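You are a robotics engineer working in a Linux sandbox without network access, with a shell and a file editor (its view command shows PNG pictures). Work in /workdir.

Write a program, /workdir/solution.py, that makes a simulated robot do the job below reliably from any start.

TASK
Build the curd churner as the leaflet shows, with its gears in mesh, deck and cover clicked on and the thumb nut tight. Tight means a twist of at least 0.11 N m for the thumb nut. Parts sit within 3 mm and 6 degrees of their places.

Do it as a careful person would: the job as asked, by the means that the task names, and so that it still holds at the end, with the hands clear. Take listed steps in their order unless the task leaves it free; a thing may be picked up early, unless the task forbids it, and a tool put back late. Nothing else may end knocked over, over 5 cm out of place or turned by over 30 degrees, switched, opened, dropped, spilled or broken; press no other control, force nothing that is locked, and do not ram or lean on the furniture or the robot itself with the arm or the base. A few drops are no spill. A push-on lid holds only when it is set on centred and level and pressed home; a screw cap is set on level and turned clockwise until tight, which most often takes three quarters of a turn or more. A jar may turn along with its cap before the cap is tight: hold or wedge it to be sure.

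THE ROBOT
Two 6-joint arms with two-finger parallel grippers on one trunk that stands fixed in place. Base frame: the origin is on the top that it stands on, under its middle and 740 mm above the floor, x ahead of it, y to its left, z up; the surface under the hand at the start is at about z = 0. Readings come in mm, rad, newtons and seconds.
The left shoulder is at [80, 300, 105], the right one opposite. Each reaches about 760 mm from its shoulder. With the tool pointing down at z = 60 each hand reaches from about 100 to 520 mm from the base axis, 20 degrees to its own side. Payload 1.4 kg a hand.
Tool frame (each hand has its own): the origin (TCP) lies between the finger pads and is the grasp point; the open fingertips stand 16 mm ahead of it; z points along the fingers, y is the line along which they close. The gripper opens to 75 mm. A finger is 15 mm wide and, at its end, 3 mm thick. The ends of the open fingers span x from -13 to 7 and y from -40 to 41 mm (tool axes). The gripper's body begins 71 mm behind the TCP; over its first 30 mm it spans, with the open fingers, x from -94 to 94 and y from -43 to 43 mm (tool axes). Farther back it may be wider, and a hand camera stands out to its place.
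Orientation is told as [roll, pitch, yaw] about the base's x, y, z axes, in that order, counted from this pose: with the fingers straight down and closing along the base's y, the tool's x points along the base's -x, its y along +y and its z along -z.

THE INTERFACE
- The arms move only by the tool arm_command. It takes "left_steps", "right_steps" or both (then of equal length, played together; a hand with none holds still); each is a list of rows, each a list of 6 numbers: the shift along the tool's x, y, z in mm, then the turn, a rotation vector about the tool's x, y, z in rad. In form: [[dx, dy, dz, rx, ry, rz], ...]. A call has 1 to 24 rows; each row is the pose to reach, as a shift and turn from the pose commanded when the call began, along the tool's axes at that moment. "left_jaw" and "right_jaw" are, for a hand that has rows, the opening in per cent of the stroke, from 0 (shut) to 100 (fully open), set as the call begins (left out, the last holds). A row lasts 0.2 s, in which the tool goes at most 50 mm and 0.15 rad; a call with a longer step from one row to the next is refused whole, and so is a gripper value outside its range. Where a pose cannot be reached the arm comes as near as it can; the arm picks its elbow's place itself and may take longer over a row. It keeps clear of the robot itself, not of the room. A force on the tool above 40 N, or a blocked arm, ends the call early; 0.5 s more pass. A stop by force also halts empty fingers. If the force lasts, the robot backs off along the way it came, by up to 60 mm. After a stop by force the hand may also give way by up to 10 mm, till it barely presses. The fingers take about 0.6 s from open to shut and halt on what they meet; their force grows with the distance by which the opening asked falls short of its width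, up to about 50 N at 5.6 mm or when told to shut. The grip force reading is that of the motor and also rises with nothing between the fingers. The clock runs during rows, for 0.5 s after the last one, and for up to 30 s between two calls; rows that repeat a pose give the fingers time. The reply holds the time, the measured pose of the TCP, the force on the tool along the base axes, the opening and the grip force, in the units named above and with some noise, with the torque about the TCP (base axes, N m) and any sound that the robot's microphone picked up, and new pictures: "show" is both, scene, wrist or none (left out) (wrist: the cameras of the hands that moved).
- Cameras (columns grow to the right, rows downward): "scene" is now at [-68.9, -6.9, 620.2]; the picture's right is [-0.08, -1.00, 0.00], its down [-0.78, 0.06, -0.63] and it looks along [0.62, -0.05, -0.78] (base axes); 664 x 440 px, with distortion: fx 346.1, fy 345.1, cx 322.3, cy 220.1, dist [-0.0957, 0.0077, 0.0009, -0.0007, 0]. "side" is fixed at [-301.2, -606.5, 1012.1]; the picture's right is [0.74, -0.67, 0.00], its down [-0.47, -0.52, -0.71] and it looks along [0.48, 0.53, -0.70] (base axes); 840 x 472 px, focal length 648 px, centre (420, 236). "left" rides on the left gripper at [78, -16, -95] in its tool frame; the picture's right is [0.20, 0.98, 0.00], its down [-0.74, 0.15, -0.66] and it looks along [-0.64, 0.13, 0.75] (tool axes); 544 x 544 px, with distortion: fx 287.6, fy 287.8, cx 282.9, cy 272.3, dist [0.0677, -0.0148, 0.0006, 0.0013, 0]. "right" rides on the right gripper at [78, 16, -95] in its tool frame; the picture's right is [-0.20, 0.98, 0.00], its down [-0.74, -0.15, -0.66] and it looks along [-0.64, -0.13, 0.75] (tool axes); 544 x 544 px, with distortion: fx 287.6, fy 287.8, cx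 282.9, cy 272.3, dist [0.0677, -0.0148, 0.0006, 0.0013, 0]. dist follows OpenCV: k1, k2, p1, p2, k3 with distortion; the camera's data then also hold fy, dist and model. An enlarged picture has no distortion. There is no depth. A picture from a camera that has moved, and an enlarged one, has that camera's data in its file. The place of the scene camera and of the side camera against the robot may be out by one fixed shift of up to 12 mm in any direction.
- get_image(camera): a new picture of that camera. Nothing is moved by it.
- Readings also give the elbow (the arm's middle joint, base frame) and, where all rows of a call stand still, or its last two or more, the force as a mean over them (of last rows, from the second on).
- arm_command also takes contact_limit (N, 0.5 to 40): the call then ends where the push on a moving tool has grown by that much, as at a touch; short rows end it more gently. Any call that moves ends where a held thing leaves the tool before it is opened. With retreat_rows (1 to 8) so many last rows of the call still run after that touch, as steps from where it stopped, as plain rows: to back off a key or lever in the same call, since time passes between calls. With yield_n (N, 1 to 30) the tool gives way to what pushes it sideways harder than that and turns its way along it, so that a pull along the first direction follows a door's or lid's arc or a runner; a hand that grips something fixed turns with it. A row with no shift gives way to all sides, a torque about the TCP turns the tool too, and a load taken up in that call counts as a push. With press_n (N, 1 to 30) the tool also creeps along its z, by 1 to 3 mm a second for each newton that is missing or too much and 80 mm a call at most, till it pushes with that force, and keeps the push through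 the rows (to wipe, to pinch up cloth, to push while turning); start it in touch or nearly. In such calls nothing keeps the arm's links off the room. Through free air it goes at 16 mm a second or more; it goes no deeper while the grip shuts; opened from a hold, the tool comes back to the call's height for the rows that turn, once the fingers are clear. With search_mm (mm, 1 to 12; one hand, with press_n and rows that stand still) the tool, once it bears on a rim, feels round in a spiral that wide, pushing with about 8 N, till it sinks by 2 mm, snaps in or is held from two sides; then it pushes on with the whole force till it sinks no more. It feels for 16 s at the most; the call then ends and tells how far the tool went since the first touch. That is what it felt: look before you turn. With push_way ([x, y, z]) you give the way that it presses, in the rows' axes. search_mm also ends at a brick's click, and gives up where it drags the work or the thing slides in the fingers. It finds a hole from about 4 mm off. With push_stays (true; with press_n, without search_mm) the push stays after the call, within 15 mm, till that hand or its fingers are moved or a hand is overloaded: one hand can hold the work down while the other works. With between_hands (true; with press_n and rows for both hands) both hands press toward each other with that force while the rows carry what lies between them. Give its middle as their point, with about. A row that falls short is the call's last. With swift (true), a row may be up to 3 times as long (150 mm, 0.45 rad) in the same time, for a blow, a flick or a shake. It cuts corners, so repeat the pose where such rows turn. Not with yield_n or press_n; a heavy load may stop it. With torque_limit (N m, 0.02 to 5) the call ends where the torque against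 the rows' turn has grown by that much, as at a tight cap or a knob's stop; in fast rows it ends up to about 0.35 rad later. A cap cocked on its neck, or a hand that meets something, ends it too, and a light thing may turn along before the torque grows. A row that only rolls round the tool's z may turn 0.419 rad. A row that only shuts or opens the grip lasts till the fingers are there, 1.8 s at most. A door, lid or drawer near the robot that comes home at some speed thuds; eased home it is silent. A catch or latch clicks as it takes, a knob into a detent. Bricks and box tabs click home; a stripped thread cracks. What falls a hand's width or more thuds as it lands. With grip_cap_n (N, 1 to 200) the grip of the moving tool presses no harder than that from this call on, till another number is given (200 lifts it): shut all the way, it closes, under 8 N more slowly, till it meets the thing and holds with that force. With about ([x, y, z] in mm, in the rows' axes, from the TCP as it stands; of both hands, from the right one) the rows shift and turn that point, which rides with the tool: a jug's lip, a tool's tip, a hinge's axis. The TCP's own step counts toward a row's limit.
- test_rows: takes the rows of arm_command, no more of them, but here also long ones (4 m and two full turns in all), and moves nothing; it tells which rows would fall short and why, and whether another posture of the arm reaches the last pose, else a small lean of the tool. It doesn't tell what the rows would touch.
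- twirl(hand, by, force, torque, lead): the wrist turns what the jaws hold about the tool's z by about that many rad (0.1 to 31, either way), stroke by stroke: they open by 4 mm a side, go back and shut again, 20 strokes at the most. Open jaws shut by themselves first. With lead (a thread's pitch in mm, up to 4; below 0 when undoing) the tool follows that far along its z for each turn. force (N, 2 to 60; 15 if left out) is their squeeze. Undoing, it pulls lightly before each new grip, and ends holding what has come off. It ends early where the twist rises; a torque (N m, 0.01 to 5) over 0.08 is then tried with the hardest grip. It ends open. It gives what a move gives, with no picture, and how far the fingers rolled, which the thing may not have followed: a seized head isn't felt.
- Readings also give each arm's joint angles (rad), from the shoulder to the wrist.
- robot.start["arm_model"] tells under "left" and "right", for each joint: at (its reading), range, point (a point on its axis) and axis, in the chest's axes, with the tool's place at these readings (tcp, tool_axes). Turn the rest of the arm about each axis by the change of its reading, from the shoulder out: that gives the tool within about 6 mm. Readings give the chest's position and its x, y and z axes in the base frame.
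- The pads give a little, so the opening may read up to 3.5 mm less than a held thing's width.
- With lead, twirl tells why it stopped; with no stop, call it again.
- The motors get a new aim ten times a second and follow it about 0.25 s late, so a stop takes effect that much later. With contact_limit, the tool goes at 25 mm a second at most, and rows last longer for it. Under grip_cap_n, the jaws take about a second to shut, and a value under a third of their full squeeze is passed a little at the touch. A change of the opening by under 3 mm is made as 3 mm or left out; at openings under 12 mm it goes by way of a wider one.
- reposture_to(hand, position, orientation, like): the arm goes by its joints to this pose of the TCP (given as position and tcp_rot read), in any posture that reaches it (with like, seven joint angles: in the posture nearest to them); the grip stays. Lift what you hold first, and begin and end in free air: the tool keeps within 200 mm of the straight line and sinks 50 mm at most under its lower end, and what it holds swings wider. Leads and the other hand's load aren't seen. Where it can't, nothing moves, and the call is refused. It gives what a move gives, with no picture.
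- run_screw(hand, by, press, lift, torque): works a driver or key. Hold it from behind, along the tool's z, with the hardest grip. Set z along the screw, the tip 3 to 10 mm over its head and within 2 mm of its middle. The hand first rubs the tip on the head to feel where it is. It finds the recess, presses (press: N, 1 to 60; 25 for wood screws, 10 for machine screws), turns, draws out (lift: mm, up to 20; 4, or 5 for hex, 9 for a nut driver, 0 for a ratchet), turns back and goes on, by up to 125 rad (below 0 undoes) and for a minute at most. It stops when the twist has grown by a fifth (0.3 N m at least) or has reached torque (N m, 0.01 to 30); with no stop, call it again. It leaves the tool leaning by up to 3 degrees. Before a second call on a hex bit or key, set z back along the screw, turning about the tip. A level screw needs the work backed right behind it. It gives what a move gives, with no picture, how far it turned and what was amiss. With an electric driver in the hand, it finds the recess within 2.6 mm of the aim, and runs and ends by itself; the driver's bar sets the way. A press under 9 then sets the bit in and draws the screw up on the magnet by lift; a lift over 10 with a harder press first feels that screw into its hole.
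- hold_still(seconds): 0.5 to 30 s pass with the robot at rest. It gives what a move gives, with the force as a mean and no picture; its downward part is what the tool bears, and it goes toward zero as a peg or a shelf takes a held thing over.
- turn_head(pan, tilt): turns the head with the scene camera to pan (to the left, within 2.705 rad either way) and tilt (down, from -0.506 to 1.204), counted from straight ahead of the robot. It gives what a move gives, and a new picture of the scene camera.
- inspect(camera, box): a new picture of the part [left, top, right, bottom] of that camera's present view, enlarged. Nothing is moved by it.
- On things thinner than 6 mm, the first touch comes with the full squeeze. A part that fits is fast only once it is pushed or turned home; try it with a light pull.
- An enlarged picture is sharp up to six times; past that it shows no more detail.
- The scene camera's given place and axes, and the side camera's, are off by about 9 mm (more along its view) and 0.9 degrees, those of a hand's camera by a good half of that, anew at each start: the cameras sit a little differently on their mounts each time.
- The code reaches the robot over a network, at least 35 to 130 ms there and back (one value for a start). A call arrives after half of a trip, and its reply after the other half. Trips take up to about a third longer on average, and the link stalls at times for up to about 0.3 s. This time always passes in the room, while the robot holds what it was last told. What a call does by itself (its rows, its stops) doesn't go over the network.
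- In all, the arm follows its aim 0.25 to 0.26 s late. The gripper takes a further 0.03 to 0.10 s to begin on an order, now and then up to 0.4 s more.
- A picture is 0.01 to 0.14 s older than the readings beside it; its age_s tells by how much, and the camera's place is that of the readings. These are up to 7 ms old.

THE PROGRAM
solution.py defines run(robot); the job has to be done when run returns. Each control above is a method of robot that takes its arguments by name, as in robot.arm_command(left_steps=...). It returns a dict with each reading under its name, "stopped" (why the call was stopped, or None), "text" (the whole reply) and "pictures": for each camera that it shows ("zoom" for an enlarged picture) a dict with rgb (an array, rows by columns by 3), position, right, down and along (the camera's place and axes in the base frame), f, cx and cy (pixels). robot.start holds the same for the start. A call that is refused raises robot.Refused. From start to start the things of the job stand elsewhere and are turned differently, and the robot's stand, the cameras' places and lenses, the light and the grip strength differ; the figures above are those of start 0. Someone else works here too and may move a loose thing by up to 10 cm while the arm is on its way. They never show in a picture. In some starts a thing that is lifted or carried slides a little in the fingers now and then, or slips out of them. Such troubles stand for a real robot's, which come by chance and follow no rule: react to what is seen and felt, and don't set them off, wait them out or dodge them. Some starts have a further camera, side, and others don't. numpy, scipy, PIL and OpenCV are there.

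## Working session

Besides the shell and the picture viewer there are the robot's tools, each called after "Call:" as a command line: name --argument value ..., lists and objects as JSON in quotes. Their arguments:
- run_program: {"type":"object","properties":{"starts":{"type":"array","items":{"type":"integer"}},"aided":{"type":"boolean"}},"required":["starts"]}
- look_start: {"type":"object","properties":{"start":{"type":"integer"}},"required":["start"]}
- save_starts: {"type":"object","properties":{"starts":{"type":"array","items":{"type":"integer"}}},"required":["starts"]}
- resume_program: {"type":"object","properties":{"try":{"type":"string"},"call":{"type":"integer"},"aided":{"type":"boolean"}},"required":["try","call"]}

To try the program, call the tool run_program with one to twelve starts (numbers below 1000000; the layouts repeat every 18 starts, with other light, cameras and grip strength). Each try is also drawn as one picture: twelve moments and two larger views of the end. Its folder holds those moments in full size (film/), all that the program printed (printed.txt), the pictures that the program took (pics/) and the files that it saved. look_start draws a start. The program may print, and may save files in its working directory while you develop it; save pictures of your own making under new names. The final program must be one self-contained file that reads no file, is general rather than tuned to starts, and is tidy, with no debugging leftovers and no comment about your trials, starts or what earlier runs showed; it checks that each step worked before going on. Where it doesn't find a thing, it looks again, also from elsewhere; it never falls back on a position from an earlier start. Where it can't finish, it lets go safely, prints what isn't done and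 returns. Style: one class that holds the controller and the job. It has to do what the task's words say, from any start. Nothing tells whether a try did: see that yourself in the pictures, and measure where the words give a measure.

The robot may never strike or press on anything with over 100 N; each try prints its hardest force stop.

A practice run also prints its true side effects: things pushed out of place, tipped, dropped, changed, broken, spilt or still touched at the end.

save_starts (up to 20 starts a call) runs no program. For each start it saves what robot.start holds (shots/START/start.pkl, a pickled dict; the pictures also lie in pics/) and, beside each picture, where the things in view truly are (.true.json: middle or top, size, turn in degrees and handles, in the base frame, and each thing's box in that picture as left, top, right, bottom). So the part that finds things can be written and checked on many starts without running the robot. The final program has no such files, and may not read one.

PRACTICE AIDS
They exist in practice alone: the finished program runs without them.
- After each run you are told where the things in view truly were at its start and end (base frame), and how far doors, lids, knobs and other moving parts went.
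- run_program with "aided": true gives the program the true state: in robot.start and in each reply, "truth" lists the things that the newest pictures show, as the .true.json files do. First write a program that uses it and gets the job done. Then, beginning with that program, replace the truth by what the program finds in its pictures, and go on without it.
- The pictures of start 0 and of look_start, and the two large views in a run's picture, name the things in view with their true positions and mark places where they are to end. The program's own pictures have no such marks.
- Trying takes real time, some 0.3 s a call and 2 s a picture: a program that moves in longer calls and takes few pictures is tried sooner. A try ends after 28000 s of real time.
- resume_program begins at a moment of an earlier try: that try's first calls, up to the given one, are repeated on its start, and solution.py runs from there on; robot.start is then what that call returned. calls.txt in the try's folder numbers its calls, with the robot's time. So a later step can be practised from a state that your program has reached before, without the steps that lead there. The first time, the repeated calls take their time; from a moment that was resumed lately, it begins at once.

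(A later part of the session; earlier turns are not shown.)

```bash
cd /workdir && ls -la && wc -l *.py
```

```text
total 352
drwxr-xr-x  8 agent agent  4096 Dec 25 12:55 .
drwxr-xr-x 22 root  root   4096 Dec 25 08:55 ..
drwxr-xr-x  2 agent agent  4096 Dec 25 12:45 __pycache__
-rw-r--r--  1 agent agent  6669 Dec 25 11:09 ba.py
-rw-r--r--  1 agent agent  1119 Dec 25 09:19 c1.py
-rw-r--r--  1 agent agent   692 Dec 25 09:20 c2.py
-rw-r--r--  1 agent agent  2751 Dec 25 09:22 c3.py
-rw-r--r--  1 agent agent  3673 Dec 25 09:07 dev.py
-rw-r--r--  1 agent agent  1080 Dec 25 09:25 f1.py
-rw-r--r--  1 agent agent  1652 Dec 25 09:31 f2.py
-rw-r--r--  1 agent agent  2567 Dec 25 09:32 f3.py
-rw-r--r--  1 agent agent  1870 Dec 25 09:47 fake.py
-rw-r--r--  1 agent agent 14090 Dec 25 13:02 find.py
-rw-r--r--  1 agent agent 12083 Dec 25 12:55 find_v1.py
-rw-r--r--  1 agent agent   522 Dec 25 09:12 g1.py
-rw-r--r--  1 agent agent  9251 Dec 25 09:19 geo.py
-rw-r--r--  1 agent agent  3271 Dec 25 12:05 harness.py
-rw-r--r--  1 agent agent 48935 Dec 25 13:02 job.py
-rw-r--r--  1 agent agent 35926 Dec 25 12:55 job_v1.py
-rw-r--r--  1 agent agent  6328 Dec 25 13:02 kin.py
-rw-r--r--  1 agent agent   480 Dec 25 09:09 kt.py
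-rwxr-xr-x  1 agent agent   151 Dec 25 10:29 lg.sh
-rw-r--r--  1 agent agent  2110 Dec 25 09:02 lib.py
-rwxr-xr-x  1 agent agent   382 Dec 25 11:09 lo.sh
drwxr-xr-x  2 agent agent  4096 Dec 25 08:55 pics
-rw-r--r--  1 agent agent  6551 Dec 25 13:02 plan.py
-rw-r--r--  1 agent agent  4967 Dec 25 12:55 plan_v1.py
-rw-r--r--  1 agent agent   949 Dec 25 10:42 rec.py
drwxr-xr-x 48 agent agent  4096 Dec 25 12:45 runs
-rw-r--r--  1 agent agent  8352 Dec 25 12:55 shapes.py
-rw-r--r--  1 agent agent  7793 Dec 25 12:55 shapes_v1.py
drwxr-xr-x 20 agent agent  4096 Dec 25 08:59 shots
-rw-r--r--  1 agent agent  2150 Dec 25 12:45 solution.py
drwxr-xr-x  3 agent agent  4096 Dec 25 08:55 start0
-rw-r--r--  1 agent agent  1398 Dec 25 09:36 t1.py
-rw-r--r--  1 agent agent   473 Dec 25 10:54 t10.py
-rw-r--r--  1 agent agent   672 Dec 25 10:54 t11.py
-rw-r--r--  1 agent agent   834 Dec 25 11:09 t12.py
-rw-r--r--  1 agent agent   791 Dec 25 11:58 t13.py
-rw-r--r--  1 agent agent  1063 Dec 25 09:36 t2.py
-rw-r--r--  1 agent agent  1562 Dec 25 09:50 t3.py
-rw-r--r--  1 agent agent   629 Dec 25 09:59 t4.py
-rw-r--r--  1 agent agent   844 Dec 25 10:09 t5.py
-rw-r--r--  1 agent agent  3254 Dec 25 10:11 t6.py
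-rw-r--r--  1 agent agent  2409 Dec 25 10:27 t7.py
-rw-r--r--  1 agent agent  1075 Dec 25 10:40 t8.py
-rw-r--r--  1 agent agent   461 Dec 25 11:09 t9.py
-rw-r--r--  1 agent agent   865 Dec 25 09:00 tile.py
drwxr-xr-x  2 agent agent  4096 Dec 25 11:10 v
-rw-r--r--  1 agent agent 13624 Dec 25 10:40 vis.py
    83 ba.py
    19 c1.py
    12 c2.py
    35 c3.py
    66 dev.py
    18 f1.py
    32 f2.py
    41 f3.py
    25 fake.py
   261 find.py
   231 find_v1.py
    10 g1.py
   120 geo.py
    56 harness.py
   871 job.py
   625 job_v1.py
   130 kin.py
     9 kt.py
    50 lib.py
   130 plan.py
   104 plan_v1.py
    18 rec.py
   141 shapes.py
   132 shapes_v1.py
    33 solution.py
    23 t1.py
     7 t10.py
     9 t11.py
     9 t12.py
    12 t13.py
    16 t2.py
    23 t3.py
    12 t4.py
    16 t5.py
    45 t6.py
    30 t7.py
    16 t8.py
     9 t9.py
    16 tile.py
   285 vis.py
  3780 total
```

```bash
cd /workdir && cat job.py
```

```text
from plan import *

FINE = (2.5, 2, 1.5, 1, 0.8, 0.6, 0.5, 0.4, 0.4)
SOUGHT = (DECK, JAR, BIG_GEAR, CRANK, COVER, NUT, SMALL_GEAR, BEATER)
THREAD = 6.0  # mm that the nut runs down its post, one a turn
TIGHT = 0.36  # N m, as read; the wrist's own friction makes up to 0.15 of that


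def gate(height, mouth=(0, 0, 0), radius=0.0, tilt=0.0, aside=0.0, twist=0.0):
    """A place, so high above its seat, where a part has to find its way onto something.

    Where no chamfer leads it, the hole at mouth (part's frame) is offered tilted and a little aside, so that
    its low edge catches and centres it. With twist, the part is turned to and fro till it drops (degrees)."""
    return Record(height=height, mouth=np.array(mouth, float), radius=radius, tilt=np.radians(tilt), aside=aside,
                  twist=np.radians(twist))


def step(kind, place, over, gates, push, yaws=(0,), stray=0):
    """A step of the leaflet, in the jar's frame.

    over: the height above its seat at which the part is free to move sideways; push: the force that seats it;
    yaws: how it may be turned there; stray: how far it may turn by itself afterwards (degrees)."""
    return Record(kind=kind, place=place, over=over, gates=gates, push=push, yaws=np.radians(yaws),
                  stray=np.radians(stray), clicks=kind is DECK or kind is COVER, part=None, seat=None)


def leaflet():
    """The steps in their order. The yaws are those at which the gears' teeth fall between each other."""
    sides = [(pin, phase + np.arange(0, 360, 30)) for pin, phase in zip(PINS, (17.24, 12.76))]
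    return [*(step(BEATER, (*pin, 7), 69, [gate(14)], 3, yaws, 45) for pin, yaws in sides),
            step(DECK, (0, 0, 64.1), 33, [gate(19.6), gate(6, (0, 0, 0), 62, 2.5, 1.4, 0.7)], 20),
            *(step(SMALL_GEAR, (*pin, 74.6), 24, [gate(15.5, twist=5)], 3, yaws, 15) for pin, yaws in sides),
            step(BIG_GEAR, (*POST, 74.6), 62, [gate(55.5), gate(45.5), gate(8, twist=3)], 3,
                 np.array([0, 4, 9, 13, 17, 22]) * 360 / 26, 30),
            step(COVER, (0, 0, 89.8), 48,
                 [gate(25.6), gate(14.8, (*POST, 4.4), 9, 6.5, 0.9), gate(4.4, (*POST, 0), twist=1.2)], 20),
            step(CRANK, (*POST, 109.05), 28, [gate(10.8, (0, 0, 0), 8, 8, 0.9, 4)], 4, stray=9),
            step(NUT, (*POST, 126), 12, [gate(4.1)], 3, np.arange(0, 360, 15))]


class Trouble(Exception):
    """Something did not go as planned."""


def read_pose(reply, hand):
    return frame(reply[hand + '_position'], Rotation.from_euler('xyz', reply[hand + '_tcp_rot']).as_matrix() @ DOWN)


class Churner:
    """Builds the churner. Poses are 4 x 4 matrices in mm, in a base frame that is set right by the work board."""

    def __init__(self, robot):
        self.robot, self.reply, self.heard = robot, robot.start, ''
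        self.arms = [new_arm(robot.start, hand) for hand in ('left', 'right')]
        self.lenses = dict(robot.start['pictures'])
        for arm in self.arms:
            arm.ordered = read_pose(robot.start, arm.hand)
            arm.mount = inverse(arm.ordered) @ as_view(self.lenses[arm.hand]).read
            arm.joints, arm.sag, arm.stick = joints_for(arm, arm.ordered), np.zeros(6), STICTION.copy()
            arm.side, arm.held, arm.watching = np.sign(arm.points[0, 1]), None, False
        self.steps, self.loose, self.jar, self.board, self.tight = leaflet(), [], None, None, False
        self.take(robot.start)

    # Moving the arms

    def ask(self, control, **arguments):
        try:
            return getattr(self.robot, control)(**arguments)
        except self.robot.Refused as refusal:
            raise Trouble('%s was refused: %s' % (control, refusal))

    def take(self, reply):
        """Take in the readings of a reply."""
        self.reply = reply
        self.heard += ''.join(line for line in reply['text'].split('\n') if line.startswith('heard'))
        if reply.get('stopped'): self.note('STOPPED', reply['stopped'][:90])  # dev
        if 'heard' in reply['text']: self.note([line for line in reply['text'].split('\n') if line.startswith('heard')][0])  # dev
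        for arm in self.arms:
            joints = joints_for(arm, read_pose(reply, arm.hand))
            moved = np.where(np.abs(joints - arm.joints) > 0.003, joints - arm.joints, 0)
            arm.ways = np.where(moved != 0, np.sign(moved), arm.ways)
            forget(arm, np.linalg.norm(moved))
            arm.joints, arm.opening = joints, reply[arm.hand + '_opening']

    def tool(self, arm):
        return true_tool(arm, arm.joints)

    def other(self, arm):
        return self.arms[arm is self.arms[0]]

    def reposture(self, arm, joints):
        """Give the arm an absolute aim, so that its commanded pose is known."""
        goal = chain(arm, np.clip(joints, *(arm.limits + [[0.04], [-0.04]])))[0]
        angles = Rotation.from_matrix(goal[:3, :3] @ DOWN).as_euler('xyz')
        self.take(self.ask('reposture_to', hand=arm.hand, position=goal[:3, 3].tolist(), orientation=angles.tolist()))
        arm.ordered = goal

    def drive(self, arm, aims, opening=None, **options):
        """Send the joints' aims as rows. Returns whether they ended at the torque asked; other stops are trouble."""
        if not np.isfinite(aims).all():
            raise Trouble('the %s hand cannot reach its goal' % arm.hand)
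        poses, longest = [arm.ordered], np.array([45, 0.14]) * (2.5 if options.get('swift') else 1)
        for aim in aims:
            last, step = poses[-1], offset(chain(arm, np.clip(aim, *(arm.limits + [[0.04], [-0.04]])))[0], poses[-1])
            count = int((np.linalg.norm(step.reshape(2, 3), axis=1) / longest).max()) + 1
            poses += [nudged(last, step * part / count) for part in range(1, count + 1)]
        if opening is not None:
            options[arm.hand + '_jaw'] = float(np.clip(opening / 0.75, 0, 100))
        for first in range(1, len(poses), 24):
            steps = [inverse(arm.ordered) @ pose for pose in poses[first:first + 24]]
            options[arm.hand + '_steps'] = [[*step[:3, 3].tolist(), *rotvec(step).tolist()] for step in steps]
            self.take(self.ask('arm_command', **options))
            arm.ordered, why = arm.ordered @ steps[-1], self.reply['stopped']
            if why:
                arm.ordered = read_pose(self.reply, arm.hand)
                self.reposture(arm, arm.joints + arm.sag)
                if 'torque grew' in why:
                    return True
                raise Trouble(why)
        return False

    def follow(self, arm, path, free=True, pushes=0, **options):
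        """Lead the joints' readings along a path, making up for their sag and friction; pushes add to the aims."""
        wanted, ways, aims = arm.joints, np.zeros(6), []
        for joints in path:
            moving = ~(np.abs(joints - wanted) < 0.0012)
            ways = np.where(moving, np.sign(joints - wanted), ways)
            wanted = np.where(moving, joints, wanted)
            aims.append(wanted + arm.sag + ways * arm.stick)
        stopped = self.drive(arm, np.array(aims) + pushes, **options)
        if free:
            short = np.clip(wanted - arm.joints, -0.012, 0.012) * np.abs(ways)
            arm.sag = np.clip(arm.sag + 0.3 * short, -0.05, 0.05)
            arm.stick = np.clip(arm.stick + 0.12 * short * ways, 0.4 * STICTION, 3 * STICTION)
        return stopped

    def swing(self, arm, goal, **options):
        """Move all joints evenly to their goal, easing in and out."""
        count = int(np.abs((goal - arm.joints) * [1, 1, 1, 0.8, 0.7, 0.6]).max() / 0.055) + 4
        parts = (1 - np.cos(np.linspace(0, np.pi, count + 1)[1:])) / 2
        self.follow(arm, arm.joints + np.outer(parts, goal - arm.joints), **options)

    def glide(self, arm, goal, pace=8.0, **options):
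        """Move the tool straight to its true goal, by about so many mm a row, leaning where the wrist needs it."""
        start = self.tool(arm)
        step = offset(goal, start)
        count = int(max(np.linalg.norm(step[:3]), 150 * np.linalg.norm(step[3:])) / pace) + 2
        tools = [eased(arm, nudged(start, step * part)) for part in np.sin(np.linspace(0, np.pi / 2, count + 1)[1:])]
        self.follow(arm, readings_for(arm, np.array(tools), arm.joints), **options)

    def home_in(self, arm, goal, point, allowed=(0.5, 0.5, 1.2, 0.01, 0.01, 0.012), tries=4):
        """Bring the tool to its goal, judged at a point in the tool's frame, by moving as few joints as serve."""
        for _ in range(tries):
            miss = offset(goal @ frame(point), self.tool(arm) @ frame(point)) / allowed
            if np.abs(miss).max() < 1:
                break
            tool, points, axes = chain(arm, arm.joints)
            slopes = (np.c_[np.cross(axes, carry(tool, point) - points), axes] / allowed).T
            choices = []
            for code in range(1, 64):
                used = slopes * (code >> np.arange(6) & 1)
                step = np.linalg.solve(used.T @ used + 1e-6 * np.eye(6), used.T @ miss)
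                if not (np.abs(step[used.any(0)]) < 0.0013).any():
                    choices.append((np.sum((miss - used @ step) ** 2) + np.sum((0.0018 * used) ** 2), code, step))
            if choices:
                self.follow(arm, [arm.joints + min(choices)[2]] * 2)

    def travel(self, arm, goal, opening=None):
        """Go up as far as needed, across, and down to a goal."""
        start, balls = self.tool(arm), hand_balls(arm, max(arm.opening, opening or 0))
        arm.watching = False
        if arm.held is not None:
            hull = arm.held.kind.hull
            hull = carry(arm.grip, hull[::len(hull) // 80 + 1])
            balls = np.r_[balls, np.c_[hull, np.ones(len(hull))]]
        things = self.obstacles(arm.held) + [self.board] + [body(UNKNOWN, self.board.pose)] * bool(self.missing())
        for height in np.arange(min(start[2, 3], goal[2, 3]), 320, 10):
            lifted = [raised(pose, max(0, height - pose[2, 3])) for pose in (start, goal)]
            ends = readings_for(arm, np.array([eased(arm, pose) for pose in lifted]), arm.joints)
            if np.isnan(ends).any():
                continue
            path = np.linspace(*ends, int(np.abs(ends[1] - ends[0]).max() / 0.04) + 2)
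            if clearance(np.array([true_tool(arm, joints) for joints in path]), balls, things).min() > 14:
                break
        else:
            raise Trouble('there is no clear way for the %s hand' % arm.hand)
        if height > start[2, 3]:
            self.glide(arm, lifted[0], 12)
        self.swing(arm, ends[1], opening=opening)
        if height > goal[2, 3]:
            self.glide(arm, goal, 10)

    def park(self, arm):
        """Take a hand out of the way and out of sight."""
        rest = joints_for(arm, pointing([-20, 600 * arm.side, 230], 1.83 * arm.side, 0.45))
        if np.abs(arm.joints - rest).max() > 0.1:
            if self.board is None:
                self.swing(arm, rest)
            else:
                self.travel(arm, true_tool(arm, rest))

    def watch(self, arm):
        """Bring a free hand to where its camera sees the jar from the side."""
        if not arm.watching:
            place = self.jar.pose[:3, 3] + [0, 230 * arm.side, 160]
            self.travel(arm, eased(arm, pointing(place, -arm.side * np.pi / 2, 0.45)), 75)
            arm.watching = True

    def jaws(self, arm, opening):
        self.drive(arm, [joints_for(arm, arm.ordered)] * 4, opening=opening)

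    def press(self, arm, force, point):
        """Push straight down through a point with so many newtons, and ease off again."""
        lead = force * lead_for_push(arm, arm.joints, point)
        lead += arm.stick * np.clip(lead / arm.stick, -1, 1)
        self.drive(arm, arm.joints + arm.sag + np.outer([0.2, 0.4, 0.6, 0.8, 1, 1, 1, 0.6, 0.3, 0.1], lead))
        self.note('press', force)  # dev
        forget(arm, force / 20)

    # Seeing

    def enlarge(self, camera, box):
        """An enlarged picture of a box, given in shares of the camera's view."""
        size = np.tile(self.lenses[camera]['rgb'].shape[1::-1], 2)
        return self.ask('inspect', camera=camera, box=np.round(box * size).astype(int).tolist())['pictures']['zoom']

    def zoom(self, camera, sights, margin):
        """An enlarged picture around some lines of sight (camera axes), with a margin in radians."""
        lens = self.lenses[camera]
        size = np.array(lens['rgb'].shape[1::-1])
        matrix = np.array([[lens['f'], 0, lens['cx']], [0, lens.get('fy', lens['f']), lens['cy']], [0, 0, 1]])
        flat = np.clip(sights[:, :2] / np.maximum(sights[:, 2:], 1e-3), -1.3, 1.3)
        pixels = cv2.projectPoints(np.c_[flat, np.ones(len(flat))], np.zeros(3), np.zeros(3), matrix,
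                                   np.array(lens.get('dist', np.zeros(5)), float))[0][:, 0]
        low, high = (pixels.min(0) - margin * lens['f']) / size, (pixels.max(0) + margin * lens['f']) / size
        half = np.clip((high - low).max(), 1 / 6, 1) / 2
        centre = np.clip((low + high) / 2, half, 1 - half)
        return self.enlarge(camera, np.r_[centre - half, centre + half])

    def mosaic(self, camera, lefts, tops, share, focal):
        boxes = [np.array([left, top, left + share, top + share]) for top in tops for left in lefts]
        return stitched([self.enlarge(camera, box) for box in boxes], focal)

    def panorama(self):
        """A sharp view of the whole work top."""
        return as_view(self.mosaic('scene', np.linspace(0, 0.7, 4), (0.29, 0.53), 0.3, 1100), self.head)

    def scene_view(self, things):
        points = np.concatenate([carry(thing.pose, thing.shape.points) for thing in things])
        return as_view(self.zoom('scene', carry(inverse(self.head.pose), points), 0.03), self.head)

    def hand_view(self, arm, thing, rig=None, margin=0.04):
        """A hand's view of a thing; its camera stands fixed unless a rig is given."""
        rig = rig or rig_at(self.tool(arm) @ true_mount(arm))
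        doubt = 0 if rig.info is None else np.trace(np.linalg.inv(rig.info)[3:, 3:]) ** 0.5
        sights = carry(inverse(rig.pose) @ thing.pose, thing.kind.hull)
        return as_view(self.zoom(arm.hand, sights, margin + 2 * doubt), rig)

    def hand_rig(self, arm):
        """The hand's camera, as loose as the arm's errors are in doubt."""
        forget(arm, 0.05)
        camera, slopes = camera_slopes(arm, arm.joints)
        return rig_at(camera, np.linalg.inv(slopes @ arm.doubt @ slopes.T), slopes=slopes)

    def things(self, *but):
        churner = [self.jar] + [step.part for step in self.steps if step.part] if self.jar else []
        return [thing for thing in churner + self.loose + self.pegs if not any(thing is other for other in but)]

    def obstacles(self, *but):
        room = [body(STOCK, self.board.pose), body(TRUNK, frame()),
                body(BACKDROP, self.board.pose @ frame((0, 160, -BOARD_TOP), turn(-X * 0.5)))]
        feet = [body(FOOT, base_shift(arm) @ frame(arm.points[0] * [1, 1, 0])) for arm in self.arms]
< truncated lines 273-582 >
...for a step. Returns the arm that holds it."""
        plan = self.plan([thing for thing in self.loose if thing.kind is step.kind], step)
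        thing, self.heard = plan.thing, ''
        for _ in range(3):
            self.note('STEP', step.kind.name, plan.arm.hand, plan.final, plan.cost, plan.width, np.degrees(tilt_of(plan.grip @ spin(X * np.pi))))  # dev
            last, other = plan, self.other(plan.arm)
            if not other.watching or other.side * (thing.pose[1, 3] - self.jar.pose[1, 3]) > -40:
                self.park(other)
            self.travel(plan.arm, above(plan.tool, thing), plan.width + 16)
            self.look([plan.arm], thing)
            plan = self.plan([thing], step, last)
            if plan.arm is last.arm and plan.width == last.width and np.linalg.norm(offset(plan.tool, last.tool)[3:]) < 0.4:
                break
        else:
            raise Trouble('no grip on the %s settles' % thing.kind.name)
        arm = plan.arm
        self.glide(arm, above(plan.tool, thing))
        self.glide(arm, raised(plan.tool, 4))
        self.look([arm], thing)
        tool = min((thing.pose @ alias @ plan.grip for alias in [frame(), *thing.kind.aliases]),
                   key=lambda tool: np.linalg.norm(offset(tool, plan.tool)[3:]))
        pinch = carry(inverse(plan.grip), plan.pinch)
        self.home_in(arm, tool, pinch, (0.8, 0.8, 0.8, 0.02, 0.02, 0.03))
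        self.jaws(arm, 0)
        self.note('gripped', arm.opening, plan.width)  # dev
        if abs(arm.opening + 1.5 - plan.width) > 3.5:
            raise Trouble('the fingers have missed the %s' % thing.kind.name)
        arm.held, arm.grip, arm.width = thing, inverse(self.tool(arm)) @ thing.pose, plan.width
        arm.pinch, arm.chances = carry(inverse(thing.pose) @ tool, pinch), 2 * plan.final
        self.glide(arm, raised(self.tool(arm), 20))
        self.check_grip(arm)
        return arm

    def release(self, arm, thing, opening):
        arm.held = None
        self.drive(arm, [arm.joints + arm.sag] * 4, opening=opening)
        self.glide(arm, above(self.tool(arm), thing))

    def set_down(self, arm):
        """Put the held thing on a free spot of the board, as upright as the arm can."""
        thing = arm.held
        thing.pose = self.tool(arm) @ arm.grip
        goal = self.best_goal(arm, *self.restings(thing), 30)
        self.note('SETDOWN', goal[:3, 3], np.degrees(tilt_of(goal)))  # dev
        self.park(self.other(arm))
        self.travel(arm, raised(goal, 25) @ inverse(arm.grip))
        self.glide(arm, raised(goal, 4) @ inverse(arm.grip))
        self.glide(arm, raised(goal, -2.5) @ inverse(arm.grip), 2, free=False)
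        thing.pose = goal
        self.release(arm, thing, arm.width + 16)
        if tilt_of(goal) > 0.1:
            self.take_stock()

    def offered(self, arm, step, height, mouth=(0, 0, 0), aside=0.0, tilt=0.0, yaw=0.0):
        """The tool's pose that holds a part over its seat: shifted and tilted toward the arm, and turned."""
        part = raised(self.jar.pose @ step.seat, height)
        centre = carry(part, mouth)
        inward = unit((arm.points[0] - centre) * [1, 1, 0])
        return (frame(aside * inward) @ spin(tilt * np.cross(Z, inward), centre) @ spin(yaw * Z, centre) @ part
                @ inverse(arm.grip))

    def height(self, arm, step):
        """How high the held part is over its seat."""
        self.note('off', offset(self.tool(arm) @ arm.grip, self.jar.pose @ step.seat) * [1, 1, 1, 57, 57, 57])  # dev
        return (self.tool(arm) @ arm.grip)[2, 3] - (self.jar.pose @ step.seat)[2, 3]

    def line_up(self, arm, step, gate):
        """Bring the held part just over a gate, by looking and correcting."""
        def goal():
            height = gate.height + 2.5 + gate.radius * gate.tilt
            return self.offered(arm, step, height, gate.mouth, gate.aside, gate.tilt)

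        self.glide(arm, raised(goal(), 1), 5)
        for _ in range(3):
            self.look_at_jar(arm)
            mouth = carry(arm.grip, gate.mouth)
            miss = np.linalg.norm((carry(goal(), mouth) - carry(self.tool(arm), mouth))[:2])
            self.home_in(arm, goal(), mouth)
            self.height(arm, step)  # dev
            if miss < 3:
                break

    def enter(self, arm, step, gate):
        """Lower the held part through a gate under a light push."""
        dip = gate.radius * gate.tilt
        rows = [(height, gate.aside, 1, 0, push) for height, push in ((dip + 1, 0), (dip - 0.5, 0), (-1, 0.5), (-2, 1))]
        if gate.tilt:
            rows += [(-2 - 2 * part, gate.aside - (gate.aside + 3) * part, 1, 0, 2 + part)
                     for part in np.linspace(0, 1, 5)]
            rows += [(-4 - 2 * part, 3 * part - 3, 1 - part, 0, 3 - part) for part in (0.2, 0.4, 0.6, 0.8, 1)]
        else:
            rows += [(-3.5, 0, 0, 0, 1.5), (-5, 0, 0, 0, 1.5)]
        if gate.twist:
            rows += [(-5, 0, 0, part, 2) for part in (0.5, 1, 0.5, 0, -0.5, -1, -0.5, 0)]
        tools = [self.offered(arm, step, max(gate.height + height, -0.5), gate.mouth, aside, tilt * gate.tilt,
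                              yaw * gate.twist) for height, aside, tilt, yaw, _ in rows]
        lead = lead_for_push(arm, arm.joints, carry(self.tool(arm) @ arm.grip, gate.mouth))
        self.follow(arm, readings_for(arm, np.array(tools), arm.joints), False, np.outer([row[-1] for row in rows], lead))

    def insert(self, arm, step):
        """Bring the held part into its seat; a click or the depth that it reaches tells that it is there."""
        step.seat = inverse(self.jar.pose) @ self.best_goal(arm, *self.seats(step), step.over)
        self.travel(arm, self.offered(arm, step, step.over + 4))
        self.watch(self.other(arm))
        if step.over > step.gates[0].height + 15:
            self.look_at_jar(arm)
            self.glide(arm, self.offered(arm, step, step.over))
        gates, last = step.gates, step.gates[-1].height
        for _ in range(5 + len(gates)):
            self.line_up(arm, step, gates[0])
            self.enter(arm, step, gates[0])
            if self.height(arm, step) < max(last - 3, last / 2) or step.clicks and len(gates) == 1:
                self.glide(arm, self.offered(arm, step, -1), 2.5, free=False)
                self.press(arm, step.push, (self.tool(arm) @ arm.grip)[:3, 3])
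                if 'snap' in self.heard if step.clicks else self.height(arm, step) < 2:
                    return
            gates = [gate for gate in step.gates if gate.height < self.height(arm, step) + 3] or step.gates[-1:]
        raise Trouble('the %s does not go in' % step.kind.name)

    def mount(self, step, part):
        """Count a part as being in its seat."""
        step.part, part.pose = part, self.jar.pose @ step.seat
        self.loose = [thing for thing in self.loose if thing is not part]

    def advance(self, step):
        """Carry a step's part once: into its seat, or to where it can be taken better."""
        arm = next((arm for arm in self.arms if arm.held), None) or self.fetch(step)
        if not arm.chances:
            return self.set_down(arm)
        arm.chances -= 1
        self.insert(arm, step)
        self.mount(step, arm.held)
        if step.kind is NUT:
            arm.held = None
            return self.tighten(arm, step)
        if step.kind is CRANK:
            step.seat = frame(step.place)
            self.glide(arm, self.offered(arm, step, 0), 3, free=False)
        self.release(arm, step.part, arm.width + 8)
        if (self.check_seat(arm, step) or 0) > 2.5 and not step.clicks:
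            step.part = None
            raise Trouble('the %s sits too high' % step.kind.name)
        if step.kind is COVER:
            self.check_seat(arm, self.big_gear())

    def holds_on_nut(self, arm, step):
        """The poses in which an arm can hold the nut on its post, in clockwise order."""
        centre = carry(self.jar.pose @ step.seat, 8 * Z)
        way = centre - arm.points[0]
        tools = np.array([pointing(centre, np.arctan2(way[1], way[0]) + yaw, 0.46) @ frame(Z * (6 - TIP))
                          for yaw in np.linspace(1.3, -1.3, 41)])
        return tools[np.isfinite(strain(arm, tools))]

    def wind(self, arm, tool, centre, angles, **options):
        """Turn the nut clockwise from a pose of the tool, pressing on it so that the jar stays.

        Returns whether the turn was stopped, and the twist at its end."""
        tools = np.array([spin(-Z * angle, centre) @ tool for angle in angles])
        path = readings_for(arm, tools[:max(1, np.isfinite(strain(arm, tools)).cumprod().sum())], arm.joints)
        pushes = np.array([11 * lead_for_push(arm, joints, centre) for joints in path])
        return self.follow(arm, path, False, pushes, **options), self.reply[arm.hand + '_wrist_torque'][2]

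    def stroke(self, arm, step):
        """Grip the nut and run it down as far as the wrist goes; where it resists, twist it. Returns if it is tight."""
        tool, centre = self.tool(arm), carry(self.jar.pose @ step.seat, 8 * Z)
        self.follow(arm, [arm.joints] * 4, False, np.outer([0, 0, 6, 11], lead_for_push(arm, arm.joints, centre)),
                    opening=0)
        if abs(arm.opening - 24.6) > 1.5:
            raise Trouble('the fingers have missed the thumb nut')
        stopped, twist = self.wind(arm, tool, centre, np.arange(1, 22) * 0.125, torque_limit=0.15)
        turns = wrapped(yaw_of(tool @ inverse(self.tool(arm))) - 1) / (2 * np.pi) + 1 / (2 * np.pi)
        step.seat[2, 3] = max(step.seat[2, 3] - turns, step.place[2] - THREAD)
        self.note('stroke', turns, step.seat[2, 3], stopped, twist, self.tool(arm)[2, 3], arm.opening)  # dev
        if stopped or twist > 0.2:
            tool = self.tool(arm)
            for count in range(1, 9):
                twist = self.wind(arm, tool, centre, 0.03 * (count + np.array([-0.5, 0, 0, 0])))[1]
                self.note('twist', twist)  # dev
                if twist > TIGHT or count > 1 and twist < 0.17:
                    break
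        return twist > TIGHT

    def tighten(self, arm, step):
        """Turn the nut, which is between the fingers, stroke by stroke till it is tight."""
        for count in range(34):
            self.tight = self.stroke(arm, step)
            if self.tight:
                self.drive(arm, [arm.joints + arm.sag] * 2)
                self.release(arm, step.part, 38)
                return self.check_nut(arm, step)
            tools = self.holds_on_nut(arm, step)
            nearest = np.linalg.norm(tools - self.tool(arm), axis=(1, 2)).argmin()
            tools = tools[np.linspace(nearest, 0, nearest // 4 + 2).round().astype(int)]
            self.follow(arm, [arm.joints, *readings_for(arm, tools, arm.joints)], opening=38, swift=True)
            if count % 5 == 1:
                self.check_nut(arm, step)
                self.glide(arm, self.holds_on_nut(arm, step)[0])
        raise Trouble('the thumb nut does not get tight')

    def check_nut(self, arm, step):
        """See how far the nut has come down its post."""
        step.seat[2, 3] += self.check_seat(arm, step) or 0
        if self.tight and step.seat[2, 3] > step.place[2] - THREAD + 2:
            self.tight = False
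            raise Trouble('the thumb nut is stuck above its seat')

    def return_to_nut(self, step):
        arm = max(self.arms, key=lambda arm: len(self.holds_on_nut(arm, step)))
        self.travel(arm, above(self.holds_on_nut(arm, step)[0], step.part), 38)
        self.watch(self.other(arm))
        self.check_nut(arm, step)
        self.glide(arm, self.holds_on_nut(arm, step)[0])
        self.tighten(arm, step)

    # The job

    def take_stock(self, step=None):
        """Find the churner and the loose parts anew; the part of the given step may have stayed on the churner."""
        self.jar, self.loose = None, [arm.held for arm in self.arms if arm.held]
        for arm in self.arms:
            self.park(arm)
            if arm.held:
                arm.held.pose = self.tool(arm) @ arm.grip
        self.survey(self.panorama(), True)
        if step and step.seat is not None and self.jar and any(kind is step.kind for kind in self.missing()):
            for arm in self.arms:
                self.watch(arm)
            height = self.check_seat(self.arms[0], step)
            if height is not None:
                self.loose.append(body(step.kind, raised(self.jar.pose @ step.seat, height)))
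                if height < 2 and not step.clicks:
                    self.mount(step, self.loose[-1])
        self.search()

    def recover(self, step):
        """Let go of what is no longer carried, and see where everything is."""
        for arm in self.arms:
            if arm.held and step.clicks and 'snap' in self.heard:
                self.mount(step, arm.held)
                arm.held = None
            if not arm.held or arm.opening < arm.width - 5:
                arm.held = None
                self.jaws(arm, arm.opening + 14)
        self.take_stock(step)

    def carry_out(self, step):
        """Work at a step till it is done, picking up again after each trouble."""
        troubled = False
        for _ in range(9):
            try:
                if troubled:
                    self.recover(step)
                    troubled = False
                self.snap()  # dev
                if not step.part:
                    self.advance(step)
                elif step.kind is NUT and not self.tight:
                    self.return_to_nut(step)
                if step.part and (step.kind is not NUT or self.tight):
                    return
            except Trouble as trouble:
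                print('Trying again: %s.' % trouble)
                self.note('TROUBLE', str(trouble)[:110])  # dev
                troubled = True
        raise Trouble('the %s could not be fitted' % step.kind.name)

    def clear_away(self):
        """Put down what is held, and take the hands away."""
        for arm in self.arms:
            try:
                if arm.held and arm.opening > arm.width - 5:
                    self.set_down(arm)
                else:
                    arm.held = None
                    self.jaws(arm, arm.opening + 14)
                self.park(arm)
            except Trouble as trouble:
                print('The %s hand stays where it is: %s.' % (arm.hand, trouble))

    def build(self):
        try:
            if self.board is None:  # dev
                self.get_ready()
            for step in self.steps:
                self.carry_out(step)
            print('The churner is built and its thumb nut is tight.')
        except Trouble as trouble:
            undone = [step.kind.name for step in self.steps if not step.part] + ['tightening the nut'] * (not self.tight)
            print('Giving up: %s. Not done: %s.' % (trouble, ', '.join(undone)))
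        self.clear_away()
```

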